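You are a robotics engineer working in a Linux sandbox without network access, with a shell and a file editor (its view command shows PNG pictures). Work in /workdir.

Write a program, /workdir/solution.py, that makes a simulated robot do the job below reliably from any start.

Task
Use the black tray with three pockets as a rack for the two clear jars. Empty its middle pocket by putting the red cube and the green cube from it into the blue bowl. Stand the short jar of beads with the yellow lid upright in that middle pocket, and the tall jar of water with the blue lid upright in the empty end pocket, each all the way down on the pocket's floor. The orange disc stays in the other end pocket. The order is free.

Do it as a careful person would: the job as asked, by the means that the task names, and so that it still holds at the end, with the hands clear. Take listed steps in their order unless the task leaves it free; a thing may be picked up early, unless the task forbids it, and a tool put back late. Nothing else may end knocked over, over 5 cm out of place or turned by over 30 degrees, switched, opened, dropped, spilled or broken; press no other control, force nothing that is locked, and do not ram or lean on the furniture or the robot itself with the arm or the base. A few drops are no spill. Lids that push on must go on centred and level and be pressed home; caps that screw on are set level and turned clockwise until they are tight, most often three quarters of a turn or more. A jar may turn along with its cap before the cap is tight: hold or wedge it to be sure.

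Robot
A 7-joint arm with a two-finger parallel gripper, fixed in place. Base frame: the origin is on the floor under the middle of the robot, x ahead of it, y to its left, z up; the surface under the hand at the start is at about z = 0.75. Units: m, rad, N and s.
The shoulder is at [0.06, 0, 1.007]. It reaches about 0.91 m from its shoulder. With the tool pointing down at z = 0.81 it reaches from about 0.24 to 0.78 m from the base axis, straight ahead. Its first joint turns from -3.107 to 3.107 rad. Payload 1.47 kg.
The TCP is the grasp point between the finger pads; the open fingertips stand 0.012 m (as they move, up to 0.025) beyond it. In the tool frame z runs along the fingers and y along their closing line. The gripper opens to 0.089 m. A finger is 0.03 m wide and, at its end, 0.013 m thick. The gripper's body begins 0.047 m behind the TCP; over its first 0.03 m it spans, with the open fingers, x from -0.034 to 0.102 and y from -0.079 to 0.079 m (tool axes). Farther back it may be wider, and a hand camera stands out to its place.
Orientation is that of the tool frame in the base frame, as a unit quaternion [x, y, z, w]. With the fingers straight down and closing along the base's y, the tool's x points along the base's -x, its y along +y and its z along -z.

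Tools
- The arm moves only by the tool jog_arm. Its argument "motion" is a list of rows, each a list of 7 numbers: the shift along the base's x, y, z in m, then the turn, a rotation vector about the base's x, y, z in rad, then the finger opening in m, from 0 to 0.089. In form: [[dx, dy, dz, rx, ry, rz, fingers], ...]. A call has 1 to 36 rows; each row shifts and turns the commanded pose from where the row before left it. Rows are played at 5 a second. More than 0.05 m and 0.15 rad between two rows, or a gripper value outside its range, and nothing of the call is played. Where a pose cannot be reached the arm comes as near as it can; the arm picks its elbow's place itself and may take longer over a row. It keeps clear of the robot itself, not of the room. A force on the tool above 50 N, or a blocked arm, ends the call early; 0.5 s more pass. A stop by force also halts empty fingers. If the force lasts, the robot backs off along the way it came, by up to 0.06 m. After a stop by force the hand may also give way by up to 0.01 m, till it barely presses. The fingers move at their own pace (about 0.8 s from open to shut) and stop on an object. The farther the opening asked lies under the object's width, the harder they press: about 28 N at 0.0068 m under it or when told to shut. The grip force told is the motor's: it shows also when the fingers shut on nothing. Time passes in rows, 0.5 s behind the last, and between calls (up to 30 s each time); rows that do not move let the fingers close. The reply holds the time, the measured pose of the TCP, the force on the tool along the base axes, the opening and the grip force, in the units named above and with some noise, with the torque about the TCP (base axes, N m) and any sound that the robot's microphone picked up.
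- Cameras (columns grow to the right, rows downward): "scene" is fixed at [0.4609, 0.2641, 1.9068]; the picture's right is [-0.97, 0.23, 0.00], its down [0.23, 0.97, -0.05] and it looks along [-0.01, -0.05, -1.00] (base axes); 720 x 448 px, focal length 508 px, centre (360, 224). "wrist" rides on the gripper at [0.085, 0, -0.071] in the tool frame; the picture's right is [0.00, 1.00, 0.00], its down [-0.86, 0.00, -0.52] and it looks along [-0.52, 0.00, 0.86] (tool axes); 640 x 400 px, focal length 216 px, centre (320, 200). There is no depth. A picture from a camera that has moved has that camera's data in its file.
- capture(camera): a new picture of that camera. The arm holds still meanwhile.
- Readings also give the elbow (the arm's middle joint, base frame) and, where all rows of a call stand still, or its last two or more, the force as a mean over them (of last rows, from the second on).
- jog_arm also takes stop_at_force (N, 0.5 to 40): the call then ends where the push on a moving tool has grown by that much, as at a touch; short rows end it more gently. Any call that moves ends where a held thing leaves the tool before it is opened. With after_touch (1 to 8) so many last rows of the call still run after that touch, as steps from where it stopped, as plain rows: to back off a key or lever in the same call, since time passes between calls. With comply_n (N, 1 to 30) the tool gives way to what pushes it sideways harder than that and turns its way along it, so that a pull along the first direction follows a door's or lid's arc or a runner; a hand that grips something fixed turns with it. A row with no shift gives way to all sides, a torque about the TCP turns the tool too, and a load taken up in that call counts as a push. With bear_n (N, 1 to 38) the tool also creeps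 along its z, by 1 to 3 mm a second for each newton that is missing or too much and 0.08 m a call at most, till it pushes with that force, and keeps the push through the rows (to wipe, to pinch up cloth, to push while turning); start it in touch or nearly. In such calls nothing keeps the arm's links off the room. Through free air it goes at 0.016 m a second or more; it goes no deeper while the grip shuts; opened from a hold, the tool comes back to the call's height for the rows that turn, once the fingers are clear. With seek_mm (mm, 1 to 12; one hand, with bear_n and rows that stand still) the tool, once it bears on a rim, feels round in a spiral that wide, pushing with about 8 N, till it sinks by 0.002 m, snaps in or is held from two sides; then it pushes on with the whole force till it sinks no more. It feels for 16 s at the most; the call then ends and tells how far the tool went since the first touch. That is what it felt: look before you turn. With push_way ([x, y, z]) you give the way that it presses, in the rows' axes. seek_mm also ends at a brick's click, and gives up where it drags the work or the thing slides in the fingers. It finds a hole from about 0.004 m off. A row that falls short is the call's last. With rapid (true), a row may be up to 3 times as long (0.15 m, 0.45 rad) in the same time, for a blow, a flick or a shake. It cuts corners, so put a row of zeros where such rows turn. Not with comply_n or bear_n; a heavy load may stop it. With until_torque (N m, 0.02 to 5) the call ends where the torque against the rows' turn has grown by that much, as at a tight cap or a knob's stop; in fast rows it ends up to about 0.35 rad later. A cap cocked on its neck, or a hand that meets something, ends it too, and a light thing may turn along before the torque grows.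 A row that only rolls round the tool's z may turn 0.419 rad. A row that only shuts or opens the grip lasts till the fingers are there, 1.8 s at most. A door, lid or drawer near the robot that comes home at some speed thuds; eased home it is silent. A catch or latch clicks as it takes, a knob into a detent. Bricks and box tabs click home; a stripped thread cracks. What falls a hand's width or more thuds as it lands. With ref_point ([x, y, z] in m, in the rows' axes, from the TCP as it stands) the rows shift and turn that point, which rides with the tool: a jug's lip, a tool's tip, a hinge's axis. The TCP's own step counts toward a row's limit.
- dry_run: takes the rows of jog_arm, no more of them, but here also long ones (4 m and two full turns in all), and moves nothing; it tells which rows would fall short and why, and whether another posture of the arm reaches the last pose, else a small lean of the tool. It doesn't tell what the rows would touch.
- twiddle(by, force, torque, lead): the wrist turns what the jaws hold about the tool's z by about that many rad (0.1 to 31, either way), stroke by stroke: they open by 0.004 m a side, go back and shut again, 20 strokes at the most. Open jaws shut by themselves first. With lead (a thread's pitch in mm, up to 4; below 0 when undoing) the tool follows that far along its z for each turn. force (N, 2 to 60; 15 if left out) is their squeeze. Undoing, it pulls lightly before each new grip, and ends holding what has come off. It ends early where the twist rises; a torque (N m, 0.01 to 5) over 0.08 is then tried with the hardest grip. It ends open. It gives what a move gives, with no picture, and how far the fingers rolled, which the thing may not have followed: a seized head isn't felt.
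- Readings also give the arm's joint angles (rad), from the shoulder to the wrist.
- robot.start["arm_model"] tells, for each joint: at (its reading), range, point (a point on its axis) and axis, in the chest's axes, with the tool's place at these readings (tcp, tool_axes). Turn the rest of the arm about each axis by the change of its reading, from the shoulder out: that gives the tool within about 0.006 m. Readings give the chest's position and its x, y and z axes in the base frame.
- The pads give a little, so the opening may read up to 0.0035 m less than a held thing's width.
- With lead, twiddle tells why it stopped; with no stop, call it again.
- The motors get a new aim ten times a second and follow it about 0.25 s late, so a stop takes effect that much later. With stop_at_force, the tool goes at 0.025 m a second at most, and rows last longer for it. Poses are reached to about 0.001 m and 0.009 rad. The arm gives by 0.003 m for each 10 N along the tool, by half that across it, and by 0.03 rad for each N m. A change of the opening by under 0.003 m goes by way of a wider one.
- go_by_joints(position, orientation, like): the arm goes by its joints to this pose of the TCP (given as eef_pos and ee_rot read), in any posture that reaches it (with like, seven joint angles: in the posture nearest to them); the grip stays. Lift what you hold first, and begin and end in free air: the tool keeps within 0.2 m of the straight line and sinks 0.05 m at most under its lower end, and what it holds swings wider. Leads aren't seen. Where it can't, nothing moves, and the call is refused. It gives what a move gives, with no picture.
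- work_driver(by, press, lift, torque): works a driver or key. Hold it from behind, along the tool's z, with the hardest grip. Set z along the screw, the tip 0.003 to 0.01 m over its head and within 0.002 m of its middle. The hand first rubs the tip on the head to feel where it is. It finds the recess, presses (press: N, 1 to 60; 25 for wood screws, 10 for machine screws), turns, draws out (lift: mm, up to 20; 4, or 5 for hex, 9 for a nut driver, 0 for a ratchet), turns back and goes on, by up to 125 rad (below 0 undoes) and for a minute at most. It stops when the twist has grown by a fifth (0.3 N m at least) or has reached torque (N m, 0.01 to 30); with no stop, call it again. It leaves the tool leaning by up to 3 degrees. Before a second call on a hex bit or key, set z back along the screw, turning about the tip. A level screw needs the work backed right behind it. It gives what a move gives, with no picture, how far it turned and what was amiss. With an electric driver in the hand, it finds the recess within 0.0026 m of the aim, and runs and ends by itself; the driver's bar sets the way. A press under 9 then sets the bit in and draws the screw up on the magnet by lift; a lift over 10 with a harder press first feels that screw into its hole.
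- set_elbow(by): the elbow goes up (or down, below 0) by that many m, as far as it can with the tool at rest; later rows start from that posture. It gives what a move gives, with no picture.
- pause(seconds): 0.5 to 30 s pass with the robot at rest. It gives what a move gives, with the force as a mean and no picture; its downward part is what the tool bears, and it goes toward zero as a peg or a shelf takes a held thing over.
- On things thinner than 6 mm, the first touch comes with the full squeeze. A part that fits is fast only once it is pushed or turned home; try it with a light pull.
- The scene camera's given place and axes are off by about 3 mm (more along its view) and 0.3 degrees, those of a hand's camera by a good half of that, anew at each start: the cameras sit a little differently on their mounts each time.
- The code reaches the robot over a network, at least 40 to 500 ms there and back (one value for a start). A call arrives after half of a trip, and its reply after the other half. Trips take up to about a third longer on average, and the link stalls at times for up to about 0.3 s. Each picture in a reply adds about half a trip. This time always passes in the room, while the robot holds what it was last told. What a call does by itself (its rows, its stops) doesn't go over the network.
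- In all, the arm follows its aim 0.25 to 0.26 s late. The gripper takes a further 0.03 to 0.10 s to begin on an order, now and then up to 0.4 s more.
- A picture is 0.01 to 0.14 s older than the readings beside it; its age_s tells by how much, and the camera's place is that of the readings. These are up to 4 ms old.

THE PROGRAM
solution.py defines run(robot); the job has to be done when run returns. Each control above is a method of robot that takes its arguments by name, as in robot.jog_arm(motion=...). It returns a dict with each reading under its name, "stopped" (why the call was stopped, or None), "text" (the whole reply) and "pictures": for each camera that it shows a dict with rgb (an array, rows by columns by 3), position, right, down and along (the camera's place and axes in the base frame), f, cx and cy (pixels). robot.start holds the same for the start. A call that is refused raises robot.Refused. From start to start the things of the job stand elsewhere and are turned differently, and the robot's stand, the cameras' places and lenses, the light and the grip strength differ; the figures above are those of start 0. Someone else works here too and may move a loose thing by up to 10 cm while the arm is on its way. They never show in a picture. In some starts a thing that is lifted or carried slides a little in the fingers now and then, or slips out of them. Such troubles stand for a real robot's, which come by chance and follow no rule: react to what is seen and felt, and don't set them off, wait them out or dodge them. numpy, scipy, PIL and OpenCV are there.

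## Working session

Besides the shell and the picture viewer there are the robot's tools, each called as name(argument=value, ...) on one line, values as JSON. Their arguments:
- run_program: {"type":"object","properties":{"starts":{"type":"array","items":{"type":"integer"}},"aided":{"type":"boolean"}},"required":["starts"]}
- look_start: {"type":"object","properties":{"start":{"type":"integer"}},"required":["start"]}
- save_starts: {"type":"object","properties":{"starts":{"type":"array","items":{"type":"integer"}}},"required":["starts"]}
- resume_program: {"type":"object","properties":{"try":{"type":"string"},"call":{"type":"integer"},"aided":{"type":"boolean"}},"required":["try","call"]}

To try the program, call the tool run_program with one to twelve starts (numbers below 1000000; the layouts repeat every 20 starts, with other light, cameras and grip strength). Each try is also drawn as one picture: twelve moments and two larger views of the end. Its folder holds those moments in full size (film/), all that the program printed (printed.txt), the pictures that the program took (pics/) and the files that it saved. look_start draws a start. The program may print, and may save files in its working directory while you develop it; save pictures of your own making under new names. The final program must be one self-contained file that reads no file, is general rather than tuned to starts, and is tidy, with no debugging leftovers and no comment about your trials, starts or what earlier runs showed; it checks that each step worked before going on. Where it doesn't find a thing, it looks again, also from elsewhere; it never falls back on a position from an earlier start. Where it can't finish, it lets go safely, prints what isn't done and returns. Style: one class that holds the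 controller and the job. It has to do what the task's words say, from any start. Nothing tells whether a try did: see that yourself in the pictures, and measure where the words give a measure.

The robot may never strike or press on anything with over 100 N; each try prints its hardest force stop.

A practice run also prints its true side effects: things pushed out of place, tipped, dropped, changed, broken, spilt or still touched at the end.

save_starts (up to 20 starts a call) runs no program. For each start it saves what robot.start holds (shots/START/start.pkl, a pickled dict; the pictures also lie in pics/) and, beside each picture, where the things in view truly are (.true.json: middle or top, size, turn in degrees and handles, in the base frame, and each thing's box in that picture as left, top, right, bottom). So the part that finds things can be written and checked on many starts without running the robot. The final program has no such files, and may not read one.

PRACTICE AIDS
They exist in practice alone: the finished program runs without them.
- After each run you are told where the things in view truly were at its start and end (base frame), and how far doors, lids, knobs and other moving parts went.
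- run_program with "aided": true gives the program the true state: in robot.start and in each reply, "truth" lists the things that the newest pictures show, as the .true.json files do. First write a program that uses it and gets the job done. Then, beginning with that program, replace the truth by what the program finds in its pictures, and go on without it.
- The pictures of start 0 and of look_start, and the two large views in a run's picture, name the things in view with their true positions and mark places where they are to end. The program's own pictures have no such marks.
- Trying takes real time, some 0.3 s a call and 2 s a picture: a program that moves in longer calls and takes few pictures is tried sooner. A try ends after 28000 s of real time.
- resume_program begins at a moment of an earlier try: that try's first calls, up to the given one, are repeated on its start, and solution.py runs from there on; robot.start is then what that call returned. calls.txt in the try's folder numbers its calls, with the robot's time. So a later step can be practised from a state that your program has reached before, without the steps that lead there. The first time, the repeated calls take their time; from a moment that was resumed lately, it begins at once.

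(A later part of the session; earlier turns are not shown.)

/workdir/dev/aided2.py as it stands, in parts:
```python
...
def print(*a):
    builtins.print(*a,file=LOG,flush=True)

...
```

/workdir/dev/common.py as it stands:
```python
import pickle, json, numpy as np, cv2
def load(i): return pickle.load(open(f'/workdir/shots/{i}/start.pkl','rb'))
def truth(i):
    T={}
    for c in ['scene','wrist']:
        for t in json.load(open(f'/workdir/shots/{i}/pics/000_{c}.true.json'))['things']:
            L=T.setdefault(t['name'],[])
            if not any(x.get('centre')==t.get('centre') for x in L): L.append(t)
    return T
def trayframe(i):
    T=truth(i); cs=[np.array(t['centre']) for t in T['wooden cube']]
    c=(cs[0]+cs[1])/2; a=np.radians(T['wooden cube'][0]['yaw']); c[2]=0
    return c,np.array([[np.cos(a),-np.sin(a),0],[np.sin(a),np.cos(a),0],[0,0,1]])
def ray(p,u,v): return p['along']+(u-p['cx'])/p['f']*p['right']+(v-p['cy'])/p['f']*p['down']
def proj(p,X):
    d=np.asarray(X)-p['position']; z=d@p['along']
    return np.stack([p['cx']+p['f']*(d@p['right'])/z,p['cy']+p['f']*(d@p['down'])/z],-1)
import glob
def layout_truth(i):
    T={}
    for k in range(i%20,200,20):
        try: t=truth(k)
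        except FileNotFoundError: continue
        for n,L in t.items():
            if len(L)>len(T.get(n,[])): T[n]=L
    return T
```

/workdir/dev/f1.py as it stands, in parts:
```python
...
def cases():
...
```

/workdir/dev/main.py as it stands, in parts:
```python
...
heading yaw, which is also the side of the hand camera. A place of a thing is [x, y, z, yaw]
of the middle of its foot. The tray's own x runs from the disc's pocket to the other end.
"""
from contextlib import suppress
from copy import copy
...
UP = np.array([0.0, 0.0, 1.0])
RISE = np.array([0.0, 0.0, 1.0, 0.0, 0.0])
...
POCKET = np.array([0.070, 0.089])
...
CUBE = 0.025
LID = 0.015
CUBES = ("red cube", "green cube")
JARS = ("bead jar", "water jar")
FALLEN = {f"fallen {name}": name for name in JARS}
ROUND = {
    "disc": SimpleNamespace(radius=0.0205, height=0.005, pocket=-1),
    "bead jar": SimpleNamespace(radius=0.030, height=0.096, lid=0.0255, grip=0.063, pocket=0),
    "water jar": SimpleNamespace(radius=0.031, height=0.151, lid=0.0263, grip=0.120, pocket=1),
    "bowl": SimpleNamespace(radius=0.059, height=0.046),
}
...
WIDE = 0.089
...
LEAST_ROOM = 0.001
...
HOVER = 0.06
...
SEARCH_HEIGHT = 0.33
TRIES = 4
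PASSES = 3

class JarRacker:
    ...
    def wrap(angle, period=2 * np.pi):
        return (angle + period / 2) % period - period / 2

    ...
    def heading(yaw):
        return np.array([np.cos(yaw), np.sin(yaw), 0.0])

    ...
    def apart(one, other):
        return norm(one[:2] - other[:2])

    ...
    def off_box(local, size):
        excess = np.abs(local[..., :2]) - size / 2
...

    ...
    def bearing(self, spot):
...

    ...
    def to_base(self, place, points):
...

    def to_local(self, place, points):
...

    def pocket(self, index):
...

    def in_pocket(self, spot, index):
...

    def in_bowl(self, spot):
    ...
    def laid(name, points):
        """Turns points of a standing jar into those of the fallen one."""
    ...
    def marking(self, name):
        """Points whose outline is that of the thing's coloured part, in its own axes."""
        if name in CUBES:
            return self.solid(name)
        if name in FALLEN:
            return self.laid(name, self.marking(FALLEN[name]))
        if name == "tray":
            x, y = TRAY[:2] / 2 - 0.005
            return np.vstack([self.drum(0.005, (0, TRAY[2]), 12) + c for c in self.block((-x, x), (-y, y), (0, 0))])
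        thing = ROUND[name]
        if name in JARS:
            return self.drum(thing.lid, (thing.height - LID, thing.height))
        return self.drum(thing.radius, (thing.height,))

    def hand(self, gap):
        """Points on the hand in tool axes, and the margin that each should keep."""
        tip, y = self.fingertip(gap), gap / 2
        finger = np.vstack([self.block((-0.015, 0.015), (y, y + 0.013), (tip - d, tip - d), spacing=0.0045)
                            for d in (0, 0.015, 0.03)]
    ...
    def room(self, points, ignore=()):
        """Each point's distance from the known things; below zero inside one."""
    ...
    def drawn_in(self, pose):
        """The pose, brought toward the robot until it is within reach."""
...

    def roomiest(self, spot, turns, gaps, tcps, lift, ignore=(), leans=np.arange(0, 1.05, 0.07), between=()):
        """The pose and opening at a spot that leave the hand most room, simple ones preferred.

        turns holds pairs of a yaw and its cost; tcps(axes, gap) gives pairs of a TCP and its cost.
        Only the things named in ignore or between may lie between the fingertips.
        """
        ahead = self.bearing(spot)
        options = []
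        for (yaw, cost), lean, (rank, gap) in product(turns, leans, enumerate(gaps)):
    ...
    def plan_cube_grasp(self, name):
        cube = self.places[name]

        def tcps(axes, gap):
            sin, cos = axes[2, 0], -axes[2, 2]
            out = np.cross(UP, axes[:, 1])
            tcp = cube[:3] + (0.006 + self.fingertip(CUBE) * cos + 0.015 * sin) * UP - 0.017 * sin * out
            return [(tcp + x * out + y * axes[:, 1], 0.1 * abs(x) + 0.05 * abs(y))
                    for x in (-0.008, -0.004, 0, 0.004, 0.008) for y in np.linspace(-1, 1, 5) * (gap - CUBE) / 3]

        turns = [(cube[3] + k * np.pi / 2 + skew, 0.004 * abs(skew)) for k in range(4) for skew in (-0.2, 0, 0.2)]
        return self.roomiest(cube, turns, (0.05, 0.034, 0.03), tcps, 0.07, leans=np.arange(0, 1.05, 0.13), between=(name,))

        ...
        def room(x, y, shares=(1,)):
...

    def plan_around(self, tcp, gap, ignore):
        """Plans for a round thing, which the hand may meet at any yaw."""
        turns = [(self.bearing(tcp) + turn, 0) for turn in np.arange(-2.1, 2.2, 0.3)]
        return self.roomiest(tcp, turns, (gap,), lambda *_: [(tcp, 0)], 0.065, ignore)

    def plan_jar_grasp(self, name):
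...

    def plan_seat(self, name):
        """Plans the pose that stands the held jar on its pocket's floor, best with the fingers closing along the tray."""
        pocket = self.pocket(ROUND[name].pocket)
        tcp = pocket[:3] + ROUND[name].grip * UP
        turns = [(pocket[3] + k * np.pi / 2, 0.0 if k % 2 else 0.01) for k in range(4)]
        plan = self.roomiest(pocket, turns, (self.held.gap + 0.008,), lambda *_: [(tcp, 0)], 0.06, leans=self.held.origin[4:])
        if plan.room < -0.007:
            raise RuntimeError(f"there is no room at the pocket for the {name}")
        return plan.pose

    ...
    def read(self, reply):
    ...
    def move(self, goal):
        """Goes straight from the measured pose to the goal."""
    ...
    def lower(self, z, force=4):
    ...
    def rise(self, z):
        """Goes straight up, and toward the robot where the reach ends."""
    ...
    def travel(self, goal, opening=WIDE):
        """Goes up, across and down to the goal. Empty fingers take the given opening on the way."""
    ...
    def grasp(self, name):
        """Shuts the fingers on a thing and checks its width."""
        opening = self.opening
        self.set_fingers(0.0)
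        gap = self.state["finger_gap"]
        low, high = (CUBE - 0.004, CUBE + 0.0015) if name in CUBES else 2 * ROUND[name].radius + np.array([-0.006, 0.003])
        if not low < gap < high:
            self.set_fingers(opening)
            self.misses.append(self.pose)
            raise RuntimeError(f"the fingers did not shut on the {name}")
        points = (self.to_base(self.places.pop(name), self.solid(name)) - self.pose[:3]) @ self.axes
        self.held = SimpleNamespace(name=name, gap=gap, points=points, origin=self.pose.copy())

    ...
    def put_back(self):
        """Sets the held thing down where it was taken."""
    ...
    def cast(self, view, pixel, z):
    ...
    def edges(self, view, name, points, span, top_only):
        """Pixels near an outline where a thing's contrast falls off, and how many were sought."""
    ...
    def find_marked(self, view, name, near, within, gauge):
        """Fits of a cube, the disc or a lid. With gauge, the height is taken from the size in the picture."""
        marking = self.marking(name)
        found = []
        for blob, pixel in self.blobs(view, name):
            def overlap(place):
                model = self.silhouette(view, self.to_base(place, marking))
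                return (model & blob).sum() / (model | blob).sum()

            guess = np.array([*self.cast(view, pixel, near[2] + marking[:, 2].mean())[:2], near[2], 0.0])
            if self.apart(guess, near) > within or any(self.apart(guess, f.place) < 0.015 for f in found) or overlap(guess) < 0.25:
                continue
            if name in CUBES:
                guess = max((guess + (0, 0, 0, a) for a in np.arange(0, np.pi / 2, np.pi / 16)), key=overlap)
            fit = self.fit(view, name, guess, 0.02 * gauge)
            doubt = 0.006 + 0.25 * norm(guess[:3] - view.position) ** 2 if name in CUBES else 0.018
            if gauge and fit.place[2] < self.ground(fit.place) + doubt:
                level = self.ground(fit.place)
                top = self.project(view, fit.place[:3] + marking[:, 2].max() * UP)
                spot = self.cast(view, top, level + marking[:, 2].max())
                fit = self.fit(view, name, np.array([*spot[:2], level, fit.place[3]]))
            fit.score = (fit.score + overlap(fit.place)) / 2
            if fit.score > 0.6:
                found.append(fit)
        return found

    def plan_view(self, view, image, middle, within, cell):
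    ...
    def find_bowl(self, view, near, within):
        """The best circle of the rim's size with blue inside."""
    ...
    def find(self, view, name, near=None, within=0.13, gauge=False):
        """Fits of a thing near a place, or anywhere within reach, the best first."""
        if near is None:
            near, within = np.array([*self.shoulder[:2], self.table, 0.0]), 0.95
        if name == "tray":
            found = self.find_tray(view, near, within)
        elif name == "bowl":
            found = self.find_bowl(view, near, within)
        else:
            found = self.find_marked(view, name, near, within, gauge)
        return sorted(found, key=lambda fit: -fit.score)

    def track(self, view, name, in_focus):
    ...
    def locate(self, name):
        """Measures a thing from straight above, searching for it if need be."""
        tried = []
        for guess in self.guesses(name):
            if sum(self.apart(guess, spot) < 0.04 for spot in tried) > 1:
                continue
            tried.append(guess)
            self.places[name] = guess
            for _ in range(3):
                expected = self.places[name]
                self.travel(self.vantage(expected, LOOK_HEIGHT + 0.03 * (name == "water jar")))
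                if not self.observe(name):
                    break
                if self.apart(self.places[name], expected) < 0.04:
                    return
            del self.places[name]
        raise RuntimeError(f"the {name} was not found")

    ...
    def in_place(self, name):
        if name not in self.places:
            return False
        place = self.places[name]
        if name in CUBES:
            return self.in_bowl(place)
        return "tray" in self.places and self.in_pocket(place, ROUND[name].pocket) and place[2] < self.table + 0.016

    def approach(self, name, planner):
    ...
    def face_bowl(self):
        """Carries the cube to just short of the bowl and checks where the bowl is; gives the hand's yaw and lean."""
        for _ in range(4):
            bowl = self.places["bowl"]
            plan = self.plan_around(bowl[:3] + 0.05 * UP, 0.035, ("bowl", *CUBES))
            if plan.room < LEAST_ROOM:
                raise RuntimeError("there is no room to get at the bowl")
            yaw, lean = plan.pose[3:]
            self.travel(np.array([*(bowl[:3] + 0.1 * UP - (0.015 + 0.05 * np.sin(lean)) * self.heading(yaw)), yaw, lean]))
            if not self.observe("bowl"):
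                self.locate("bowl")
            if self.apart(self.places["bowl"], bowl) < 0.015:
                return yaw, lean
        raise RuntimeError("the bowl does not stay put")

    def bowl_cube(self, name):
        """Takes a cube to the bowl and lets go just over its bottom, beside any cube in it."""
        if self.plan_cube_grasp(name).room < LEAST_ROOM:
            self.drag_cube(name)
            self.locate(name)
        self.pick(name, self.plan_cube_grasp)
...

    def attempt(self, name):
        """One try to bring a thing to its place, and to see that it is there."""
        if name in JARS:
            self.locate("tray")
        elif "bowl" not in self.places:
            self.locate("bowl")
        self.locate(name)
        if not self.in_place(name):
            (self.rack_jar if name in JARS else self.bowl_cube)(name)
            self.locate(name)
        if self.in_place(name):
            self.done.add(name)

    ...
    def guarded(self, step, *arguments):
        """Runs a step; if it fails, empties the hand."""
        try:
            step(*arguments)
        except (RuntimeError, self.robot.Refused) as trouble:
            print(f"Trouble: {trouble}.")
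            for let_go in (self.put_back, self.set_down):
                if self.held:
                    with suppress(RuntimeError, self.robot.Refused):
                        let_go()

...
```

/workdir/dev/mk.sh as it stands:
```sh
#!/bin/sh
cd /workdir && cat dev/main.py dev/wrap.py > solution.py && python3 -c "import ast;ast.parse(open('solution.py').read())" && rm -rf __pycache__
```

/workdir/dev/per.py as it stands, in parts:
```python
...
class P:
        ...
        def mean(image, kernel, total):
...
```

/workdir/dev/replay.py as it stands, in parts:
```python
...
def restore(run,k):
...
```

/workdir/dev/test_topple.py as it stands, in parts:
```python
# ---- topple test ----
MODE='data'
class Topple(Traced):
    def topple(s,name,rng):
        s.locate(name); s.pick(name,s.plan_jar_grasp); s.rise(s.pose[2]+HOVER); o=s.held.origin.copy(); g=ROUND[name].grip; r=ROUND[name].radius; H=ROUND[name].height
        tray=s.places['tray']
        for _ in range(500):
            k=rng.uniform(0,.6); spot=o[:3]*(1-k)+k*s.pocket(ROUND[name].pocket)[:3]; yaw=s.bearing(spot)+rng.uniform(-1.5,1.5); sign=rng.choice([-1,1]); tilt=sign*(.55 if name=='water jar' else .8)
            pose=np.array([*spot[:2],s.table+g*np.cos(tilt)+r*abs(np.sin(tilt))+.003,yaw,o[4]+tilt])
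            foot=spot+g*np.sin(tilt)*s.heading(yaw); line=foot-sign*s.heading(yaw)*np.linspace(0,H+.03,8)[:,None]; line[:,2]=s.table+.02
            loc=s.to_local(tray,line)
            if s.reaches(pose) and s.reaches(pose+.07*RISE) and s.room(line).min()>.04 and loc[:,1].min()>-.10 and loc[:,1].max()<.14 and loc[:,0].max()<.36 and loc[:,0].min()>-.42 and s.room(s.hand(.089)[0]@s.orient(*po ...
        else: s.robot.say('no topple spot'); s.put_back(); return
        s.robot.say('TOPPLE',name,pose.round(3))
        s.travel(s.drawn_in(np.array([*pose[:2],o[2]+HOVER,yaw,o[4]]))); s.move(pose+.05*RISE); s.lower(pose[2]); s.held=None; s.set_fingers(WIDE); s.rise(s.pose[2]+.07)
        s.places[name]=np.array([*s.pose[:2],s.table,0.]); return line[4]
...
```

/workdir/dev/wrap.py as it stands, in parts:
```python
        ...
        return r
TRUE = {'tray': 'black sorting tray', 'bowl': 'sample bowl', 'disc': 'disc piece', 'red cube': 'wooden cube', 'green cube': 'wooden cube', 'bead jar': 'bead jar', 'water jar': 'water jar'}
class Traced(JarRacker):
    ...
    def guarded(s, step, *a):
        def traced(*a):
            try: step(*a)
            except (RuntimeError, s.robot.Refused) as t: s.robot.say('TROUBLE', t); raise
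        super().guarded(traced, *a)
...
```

```bash
cd /workdir && python3 - <<'EOF'
s=open('dev/main.py').read()
def rep(a,b,n=1):
    global s
    assert s.count(a)==n,(a,s.count(a))
    s=s.replace(a,b)
rep('''of the middle of its foot. The tray's own x runs from the disc's pocket to the other end.
''','''of the middle of its foot. The tray's own x runs from the disc's pocket to the other end.
A fallen jar's place is on the table under its lid, and its own x runs toward its foot.
''')
rep('''lift, ignore=(), leans=np.arange(0, 1.05, 0.07), between=()):''','''lift, ignore=(), leans=LEANS, between=()):''')
rep('''TRIES = 4
''','''LEANS = np.arange(0, 1.05, 0.07)
TRIES = 4
''')
rep('''tcps, 0.07, leans=np.arange(0, 1.05, 0.13), between=(name,))''','''tcps, 0.07, leans=LEANS[::2], between=(name,))''')
rep('''    def plan_around(self, tcp, gap, ignore):''','''    def plan_around(self, tcp, gap, ignore, leans=LEANS):''')
rep('''lambda *_: [(tcp, 0)], 0.065, ignore)
''','''lambda *_: [(tcp, 0)], 0.065, ignore, leans)
''')
rep('''    def plan_seat(self, name):
''','''    def plan_righting(self, name):
        """Plans a slanting grasp of a fallen jar, and the pose, a quarter turn on, that stands it up where it lies."""
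        jar, place = ROUND[FALLEN[name]], self.places[name]
        tcp, middle = self.to_base(place, self.laid(name, np.outer((jar.grip, jar.height / 2), UP)))
        standing = middle + (jar.grip - jar.radius) * UP
        for lean in (0.85, -0.5, 1.0, -0.35, 1.15, -0.2, 0.7, -0.05):
            grasp = self.roomiest(tcp, [(place[3] + np.pi * (lean < 0), 0)], (WIDE, 2 * jar.radius + 0.01),
                                  lambda *_: [(tcp, 0)], 0.03, (name,), (lean,))
            stand = self.plan_around(standing, WIDE, (name,), (lean - np.sign(lean) * np.pi / 2,))
            if min(grasp.room, stand.room) > LEAST_ROOM:
                return grasp, stand
        raise RuntimeError(f"there is no room to stand the {name} up")

    def plan_seat(self, name):
''')
rep('''        low, high = (CUBE - 0.004, CUBE + 0.0015) if name in CUBES else 2 * ROUND[name].radius + np.array([-0.006, 0.003])
        if not low < gap < high:
''','''        excess = gap - np.ptp(self.solid(name)[:, 1])
        if not (-0.004 < excess < 0.0015 if name in CUBES else -0.006 < excess < 0.003):
''')
rep('''            guess = np.array([*self.cast(view, pixel, near[2] + marking[:, 2].mean())[:2], near[2], 0.0])
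            if self.apart(guess, near) > within or any(self.apart(guess, f.place) < 0.015 for f in found) or overlap(guess) < 0.25:
                continue
            if name in CUBES:
                guess = max((guess + (0, 0, 0, a) for a in np.arange(0, np.pi / 2, np.pi / 16)), key=overlap)
            fit = self.fit(view, name, guess, 0.02 * gauge)
''','''            guess = np.array([*self.cast(view, pixel, near[2] + marking[:, 2].mean())[:2], near[2], 0.0])
            if self.apart(guess, near) > within or any(self.apart(guess, f.place) < 0.015 for f in found):
                continue
            if name not in ROUND:
                guess = max((guess + (0, 0, 0, a) for a in np.arange(0, np.pi, np.pi / 16)), key=overlap)
            if overlap(guess) < 0.25:
                continue
            fit = self.fit(view, name, guess, 0.02 * gauge)
''')
rep('''            if fit.score > 0.6:
                found.append(fit)
        return found
''','''            if fit.score > 0.6 and fit.place[2] < self.table + 0.04:
                found.append(fit)
        return found

    def find_fallen(self, view, name, near, within):
        """Fits of a lid on edge, each turned to where the outline of the clear body shows beside it."""
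        solid = self.solid(name)
        jar = np.vstack([solid[solid[:, 0] > LID], self.marking(name)])

        def support(place):
            pixels, sought = self.edges(view, "tray", self.to_base(place, jar), 2, False)
            return len(pixels) / max(sought, 80)

        fits = self.find_marked(view, name, near, within, False)
        turns = np.add.outer((0, np.pi), np.linspace(-0.24, 0.24, 13)).ravel()
        for fit in fits:
            fit.place = max((fit.place + (0, 0, 0, turn) for turn in turns), key=support)
        return [fit for fit in fits if support(fit.place) > 0.65]
''')
rep('''            found = self.find_bowl(view, near, within)
        else:
''','''            found = self.find_bowl(view, near, within)
        elif name in FALLEN:
            found = self.find_fallen(view, name, near, within)
        else:
''')
rep('''    def attempt(self, name):
''','''    def right_jar(self, name):
        """Stands a fallen jar up."""
        fallen = f"fallen {name}"
        self.locate(fallen)
        grasp, stand = self.plan_righting(fallen)
        self.travel(self.drawn_in(grasp.pose + HOVER * RISE), grasp.gap)
        self.move(grasp.pose + 0.9 * HOVER * RISE)
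        if self.lower(grasp.pose[2]) and self.pose[2] > grasp.pose[2] + 0.008:
            raise RuntimeError(f"the hand met something on its way to the {fallen}")
        self.grasp(fallen)
        self.rise(self.pose[2] + HOVER)
        for yaw, lean in ((grasp.pose[3], 0), (stand.pose[3], 0), stand.pose[3:]):
            self.travel(self.drawn_in([*stand.pose[:2], stand.pose[2] + HOVER, yaw, lean]))
        self.held.name, self.held.origin = name, stand.pose
        self.put_back()

    def attempt(self, name):
''')
rep('''            self.locate("bowl")
        self.locate(name)
        if not self.in_place(name):
''','''            self.locate("bowl")
        try:
            self.locate(name)
        except LookupError:
            if name not in JARS:
                raise
            self.right_jar(name)
            self.locate(name)
        if not self.in_place(name):
''')
open('dev/main.py','w').write(s)
EOF
cat > dev/f2.py <<'EOF'
from f1 import *
for run,k,tr in cases():
    j,v,l=restore(run,k)
    F=j.find(v,name); G=j.find(v,'water jar'); 
    H=j.find(v,'water jar',tr*(1,1,1,0),0.25,True)
    print(run[4:],k,l['cam'][0],[f"e{j.apart(f.place,tr)*1000:.0f} {j.wrap(f.place[3]-tr[3]):.2f} s{f.score:.2f}" for f in F],'standing:',[f"e{j.apart(f.place,tr)*1000:.0f} s{f.score:.2f}" for f in G],[f"e{j.apart(f.place,tr)*1000:.0f} z{f.place[2]:.3f} s{f.score:.2f}" for f in H])
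EOF
cd dev && python3 f2.py
```

```text
start82 29 w ['e1 -0.03 s0.84'] standing: ['e239 s0.64', 'e201 s0.61'] ['e156 z0.785 s0.83', 'e239 z0.751 s0.64']
start82 30 w ['e1 -0.02 s0.91'] standing: [] []
start82 31 s ['e6 -0.00 s0.85'] standing: [] []
start82 32 w ['e3 -0.01 s0.93'] standing: [] []
start82 33 s ['e6 -0.00 s0.86'] standing: [] []
start82 34 w ['e2 -0.04 s0.75'] standing: [] []
start82 35 s ['e6 -0.00 s0.86'] standing: [] []
start82 36 w [] standing: ['e408 s0.79'] []
start100 20 w ['e2 -0.02 s0.90'] standing: ['e306 s0.91'] []
start100 21 w ['e2 -0.02 s0.76'] standing: [] []
start100 22 w ['e3 -0.02 s0.68'] standing: [] []
start100 23 s ['e5 0.03 s0.77'] standing: [] []
start101 20 w ['e0 0.00 s0.88'] standing: [] []
start101 21 w ['e0 -0.01 s0.93'] standing: [] []
start101 22 w ['e0 -0.06 s0.90'] standing: [] []
start101 23 s ['e3 -0.01 s0.92'] standing: [] []
start102 20 w ['e1 -0.03 s0.90'] standing: ['e196 s0.87'] ['e196 z0.751 s0.87']
start102 21 w ['e2 -0.01 s0.82'] standing: [] []
start102 22 w [] standing: [] []
start102 23 s ['e2 0.00 s0.92'] standing: [] []
start107 20 w ['e2 -0.03 s0.80'] standing: [] []
start107 21 w ['e3 -0.01 s0.82'] standing: ['e243 s0.93'] ['e216 z0.771 s0.99']
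start107 22 w ['e3 0.02 s0.90'] standing: ['e85 s0.68'] ['e89 z0.751 s0.67']
start107 23 s ['e8 0.03 s0.87'] standing: [] []
start110 22 w ['e1 0.02 s0.83'] standing: [] []
start110 23 w ['e0 0.01 s0.90'] standing: [] []
start110 24 w ['e2 0.03 s0.85'] standing: [] []
start110 25 s [] standing: [] []
```

```bash
cd /workdir && python3 - <<'EOF'
s=open('dev/main.py').read()
def rep(a,b,n=1):
    global s
    assert s.count(a)==n,(a,s.count(a))
    s=s.replace(a,b)
rep('''        try:
            self.locate(name)
        except LookupError:
            if name not in JARS:
                raise
            self.right_jar(name)
            self.locate(name)
        if not self.in_place(name):
''','''        if not self.in_place(name):
''')
rep('''        if name in JARS:
            self.locate("tray")
        elif "bowl" not in self.places:
            self.locate("bowl")
''','''        if name in JARS:
            self.locate("tray")
            self.locate_upright(name)
        else:
            if "bowl" not in self.places:
                self.locate("bowl")
            self.locate(name)
''')
rep('''    def attempt(self, name):
''','''    def locate_upright(self, name):
        """Locates a jar. Where it is not found standing, it is sought lying and stood up."""
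        self.places.pop(f"fallen {name}", None)
        with suppress(LookupError):
            return self.locate(name)
        self.right_jar(name)
        self.locate(name)

    def attempt(self, name):
''')
rep('''raise RuntimeError(f"the {name} was not found")''','''raise LookupError(f"the {name} was not found")''')
rep('''        except (RuntimeError, self.robot.Refused) as trouble:''','''        except (RuntimeError, LookupError, self.robot.Refused) as trouble:''')
rep('''            if fit.score > 0.6 and fit.place[2] < self.table + 0.04:
''','''            if fit.score > 0.6 and fit.place[2] < self.table + 0.04 and (name in CUBES or not self.in_bowl(fit.place)):
''')
rep('''        return "tray" in self.places and self.in_pocket(place, ROUND[name].pocket) and place[2] < self.table + 0.016
''','''        if "tray" not in self.places:
            return False
        local = self.to_local(self.pocket(ROUND[name].pocket), place[:3])
        return self.off_box(local, POCKET - 2 * ROUND[name].radius) < 0.006 and local[2] < 0.012
''')
open('dev/main.py','w').write(s)
w=open('dev/wrap.py').read()
w=w.replace("except (RuntimeError, s.robot.Refused) as t","except (RuntimeError, LookupError, s.robot.Refused) as t").replace("'water jar': 'water jar'}","'water jar': 'water jar', 'fallen water jar': 'water jar lid', 'fallen bead jar': 'bead jar lid'}")
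open('dev/wrap.py','w').write(w)
w=open('dev/test_topple.py').read()
w=w.replace("MODE='data'","MODE='recover'").replace("sign=rng.choice([-1,1]); tilt=sign*(.55 if name=='water jar' else .8)","sign=rng.choice([-1,1]) if name=='water jar' else 1; tilt=sign*(.55 if name=='water jar' else 1.3)").replace("rng.uniform(-1.5,1.5)","rng.uniform(-1.9,1.9)")
open('dev/test_topple.py','w').write(w)
EOF
cat > dev/f3.py <<'EOF'
from replay import *
import collections
rng=np.random.default_rng(0); C=collections.Counter()
for run in ['014_start80','014_start82','014_start84','014_start86','014_start88','014_start81','014_start87','014_start89']:
    L=pickle.load(open(f'/workdir/runs/{run}/log.pkl','rb'))
    k=[i for i,l in enumerate(L) if 'straddles' in l['tag']][-1] if '82' not in run else 27
    j,v,l=restore(run,k); w=j.places.pop('water jar'); out=''
    for t in range(25):
        while True:
            s=rng.uniform(0,.9); foot=w[:3]*(1-s)+s*j.pocket(1)[:3]; a=rng.uniform(-np.pi,np.pi); p=np.array([*(foot-j.heading(a)*.16)[:2],j.table,a])
            j.places.pop('fallen water jar',None)
            if j.room(j.to_base(p,j.solid('fallen water jar'))+(0,0,.001)).min()>0 and j.to_local(j.places['tray'],p[:3])[1]>-.16: break
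        j.places['fallen water jar']=p
        try: g,st=j.plan_righting('fallen water jar'); C[round(g.pose[4],2)]+=1
        except RuntimeError: C['fail']+=1; out+=f" (r{j.apart(p,np.zeros(2)):.2f} turn{j.wrap(a-j.bearing(p)):.1f} tray{j.room(p[:3]+(0,0,.01),('fallen water jar',)):.3f})"
    print(run,round(j.apart(w,np.zeros(2)),2),out)
print(C)
EOF
cd dev && python3 f3.py
```

```text
014_start80 0.82  (r0.97 turn-3.1 tray0.384) (r0.84 turn2.7 tray0.271) (r0.80 turn3.0 tray0.176) (r0.79 turn3.1 tray0.156) (r0.94 turn-2.5 tray0.314) (r0.77 turn1.6 tray0.325) (r0.68 turn-1.6 tray0.048) (r0.83 turn2.5 tray0.295) (r0.85 turn2.5 tray0.321) (r0.89 turn2.2 tray0.401) (r0.79 turn-3.0 tray0.144) (r0.86 turn-2.4 tray0.215) (r0.92 turn-2.9 tray0.312) (r0.81 turn-2.2 tray0.160)
014_start82 0.72  (r0.80 turn2.7 tray0.295) (r0.77 turn-2.2 tray0.152) (r0.74 turn-2.3 tray0.114) (r0.73 turn-2.1 tray0.111) (r0.80 turn-3.0 tray0.201) (r0.81 turn3.0 tray0.249) (r0.85 turn3.0 tray0.317) (r0.85 turn-2.5 tray0.253) (r0.75 turn-2.0 tray0.131) (r0.71 turn2.0 tray0.287) (r0.75 turn-2.3 tray0.127) (r0.87 turn3.1 tray0.332)
014_start84 0.88  (r0.81 turn-2.6 tray0.127) (r0.91 turn2.6 tray0.339) (r0.95 turn2.2 tray0.446) (r0.85 turn2.1 tray0.332) (r0.84 turn-3.1 tray0.152) (r0.92 turn2.9 tray0.295) (r0.92 turn2.4 tray0.384) (r0.96 turn3.0 tray0.333) (r0.89 turn-2.2 tray0.210) (r0.87 turn2.8 tray0.245) (r0.83 turn-2.5 tray0.134) (r0.92 turn2.6 tray0.342) (r0.90 turn-2.8 tray0.228) (r0.92 turn1.9 tray0.434) (r0.89 turn-2.2 tray0.204)
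014_start86 0.78  (r0.89 turn-2.6 tray0.348) (r0.83 turn2.3 tray0.410) (r0.83 turn-3.1 tray0.282) (r0.90 turn-3.1 tray0.395) (r0.78 turn2.7 tray0.263) (r0.88 turn2.5 tray0.457) (r0.78 turn-2.5 tray0.170) (r0.85 turn-3.0 tray0.300) (r0.79 turn-2.6 tray0.178)
014_start88 0.88  (r0.95 turn-2.9 tray0.239) (r0.99 turn2.7 tray0.332) (r0.80 turn2.0 tray0.201) (r0.83 turn1.4 tray0.263) (r0.82 turn2.1 tray0.225) (r0.82 turn2.0 tray0.228) (r0.89 turn-2.6 tray0.179) (r0.94 turn2.3 tray0.311) (r0.93 turn3.1 tray0.229) (r0.96 turn2.4 tray0.320) (r0.84 turn1.4 tray0.270) (r0.91 turn-2.9 tray0.193) (r0.95 turn3.0 tray0.263) (r0.82 turn-1.5 tray0.115) (r0.85 turn2.5 tray0.201) (r0.86 turn-2.0 tray0.153)
014_start81 0.63 
014_start87 0.77  (r0.80 turn-2.2 tray0.222) (r0.53 turn-1.1 tray0.014) (r0.86 turn2.6 tray0.425) (r0.84 turn-2.4 tray0.279) (r0.86 turn-2.7 tray0.309) (r0.81 turn2.1 tray0.431) (r0.56 turn-1.2 tray0.007) (r0.80 turn3.1 tray0.263) (r0.77 turn2.4 tray0.337) (r0.88 turn2.6 tray0.452)
014_start89 0.75  (r0.59 turn-0.3 tray0.015) (r0.88 turn2.9 tray0.257) (r0.85 turn2.7 tray0.246) (r0.56 turn0.4 tray0.028) (r0.89 turn3.1 tray0.260) (r0.81 turn-2.2 tray0.195) (r0.78 turn2.5 tray0.195) (r0.84 turn-2.5 tray0.217) (r0.88 turn-2.9 tray0.250) (r0.77 turn-2.4 tray0.167) (r0.78 turn3.1 tray0.149) (r0.56 turn0.7 tray0.057) (r0.79 turn-2.6 tray0.168)
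Counter({'fail': 89, np.float64(0.85): 49, np.float64(-0.5): 20, np.float64(-0.05): 17, np.float64(-0.35): 9, np.float64(-0.2): 8, np.float64(0.7): 7, np.float64(1.15): 1})
```

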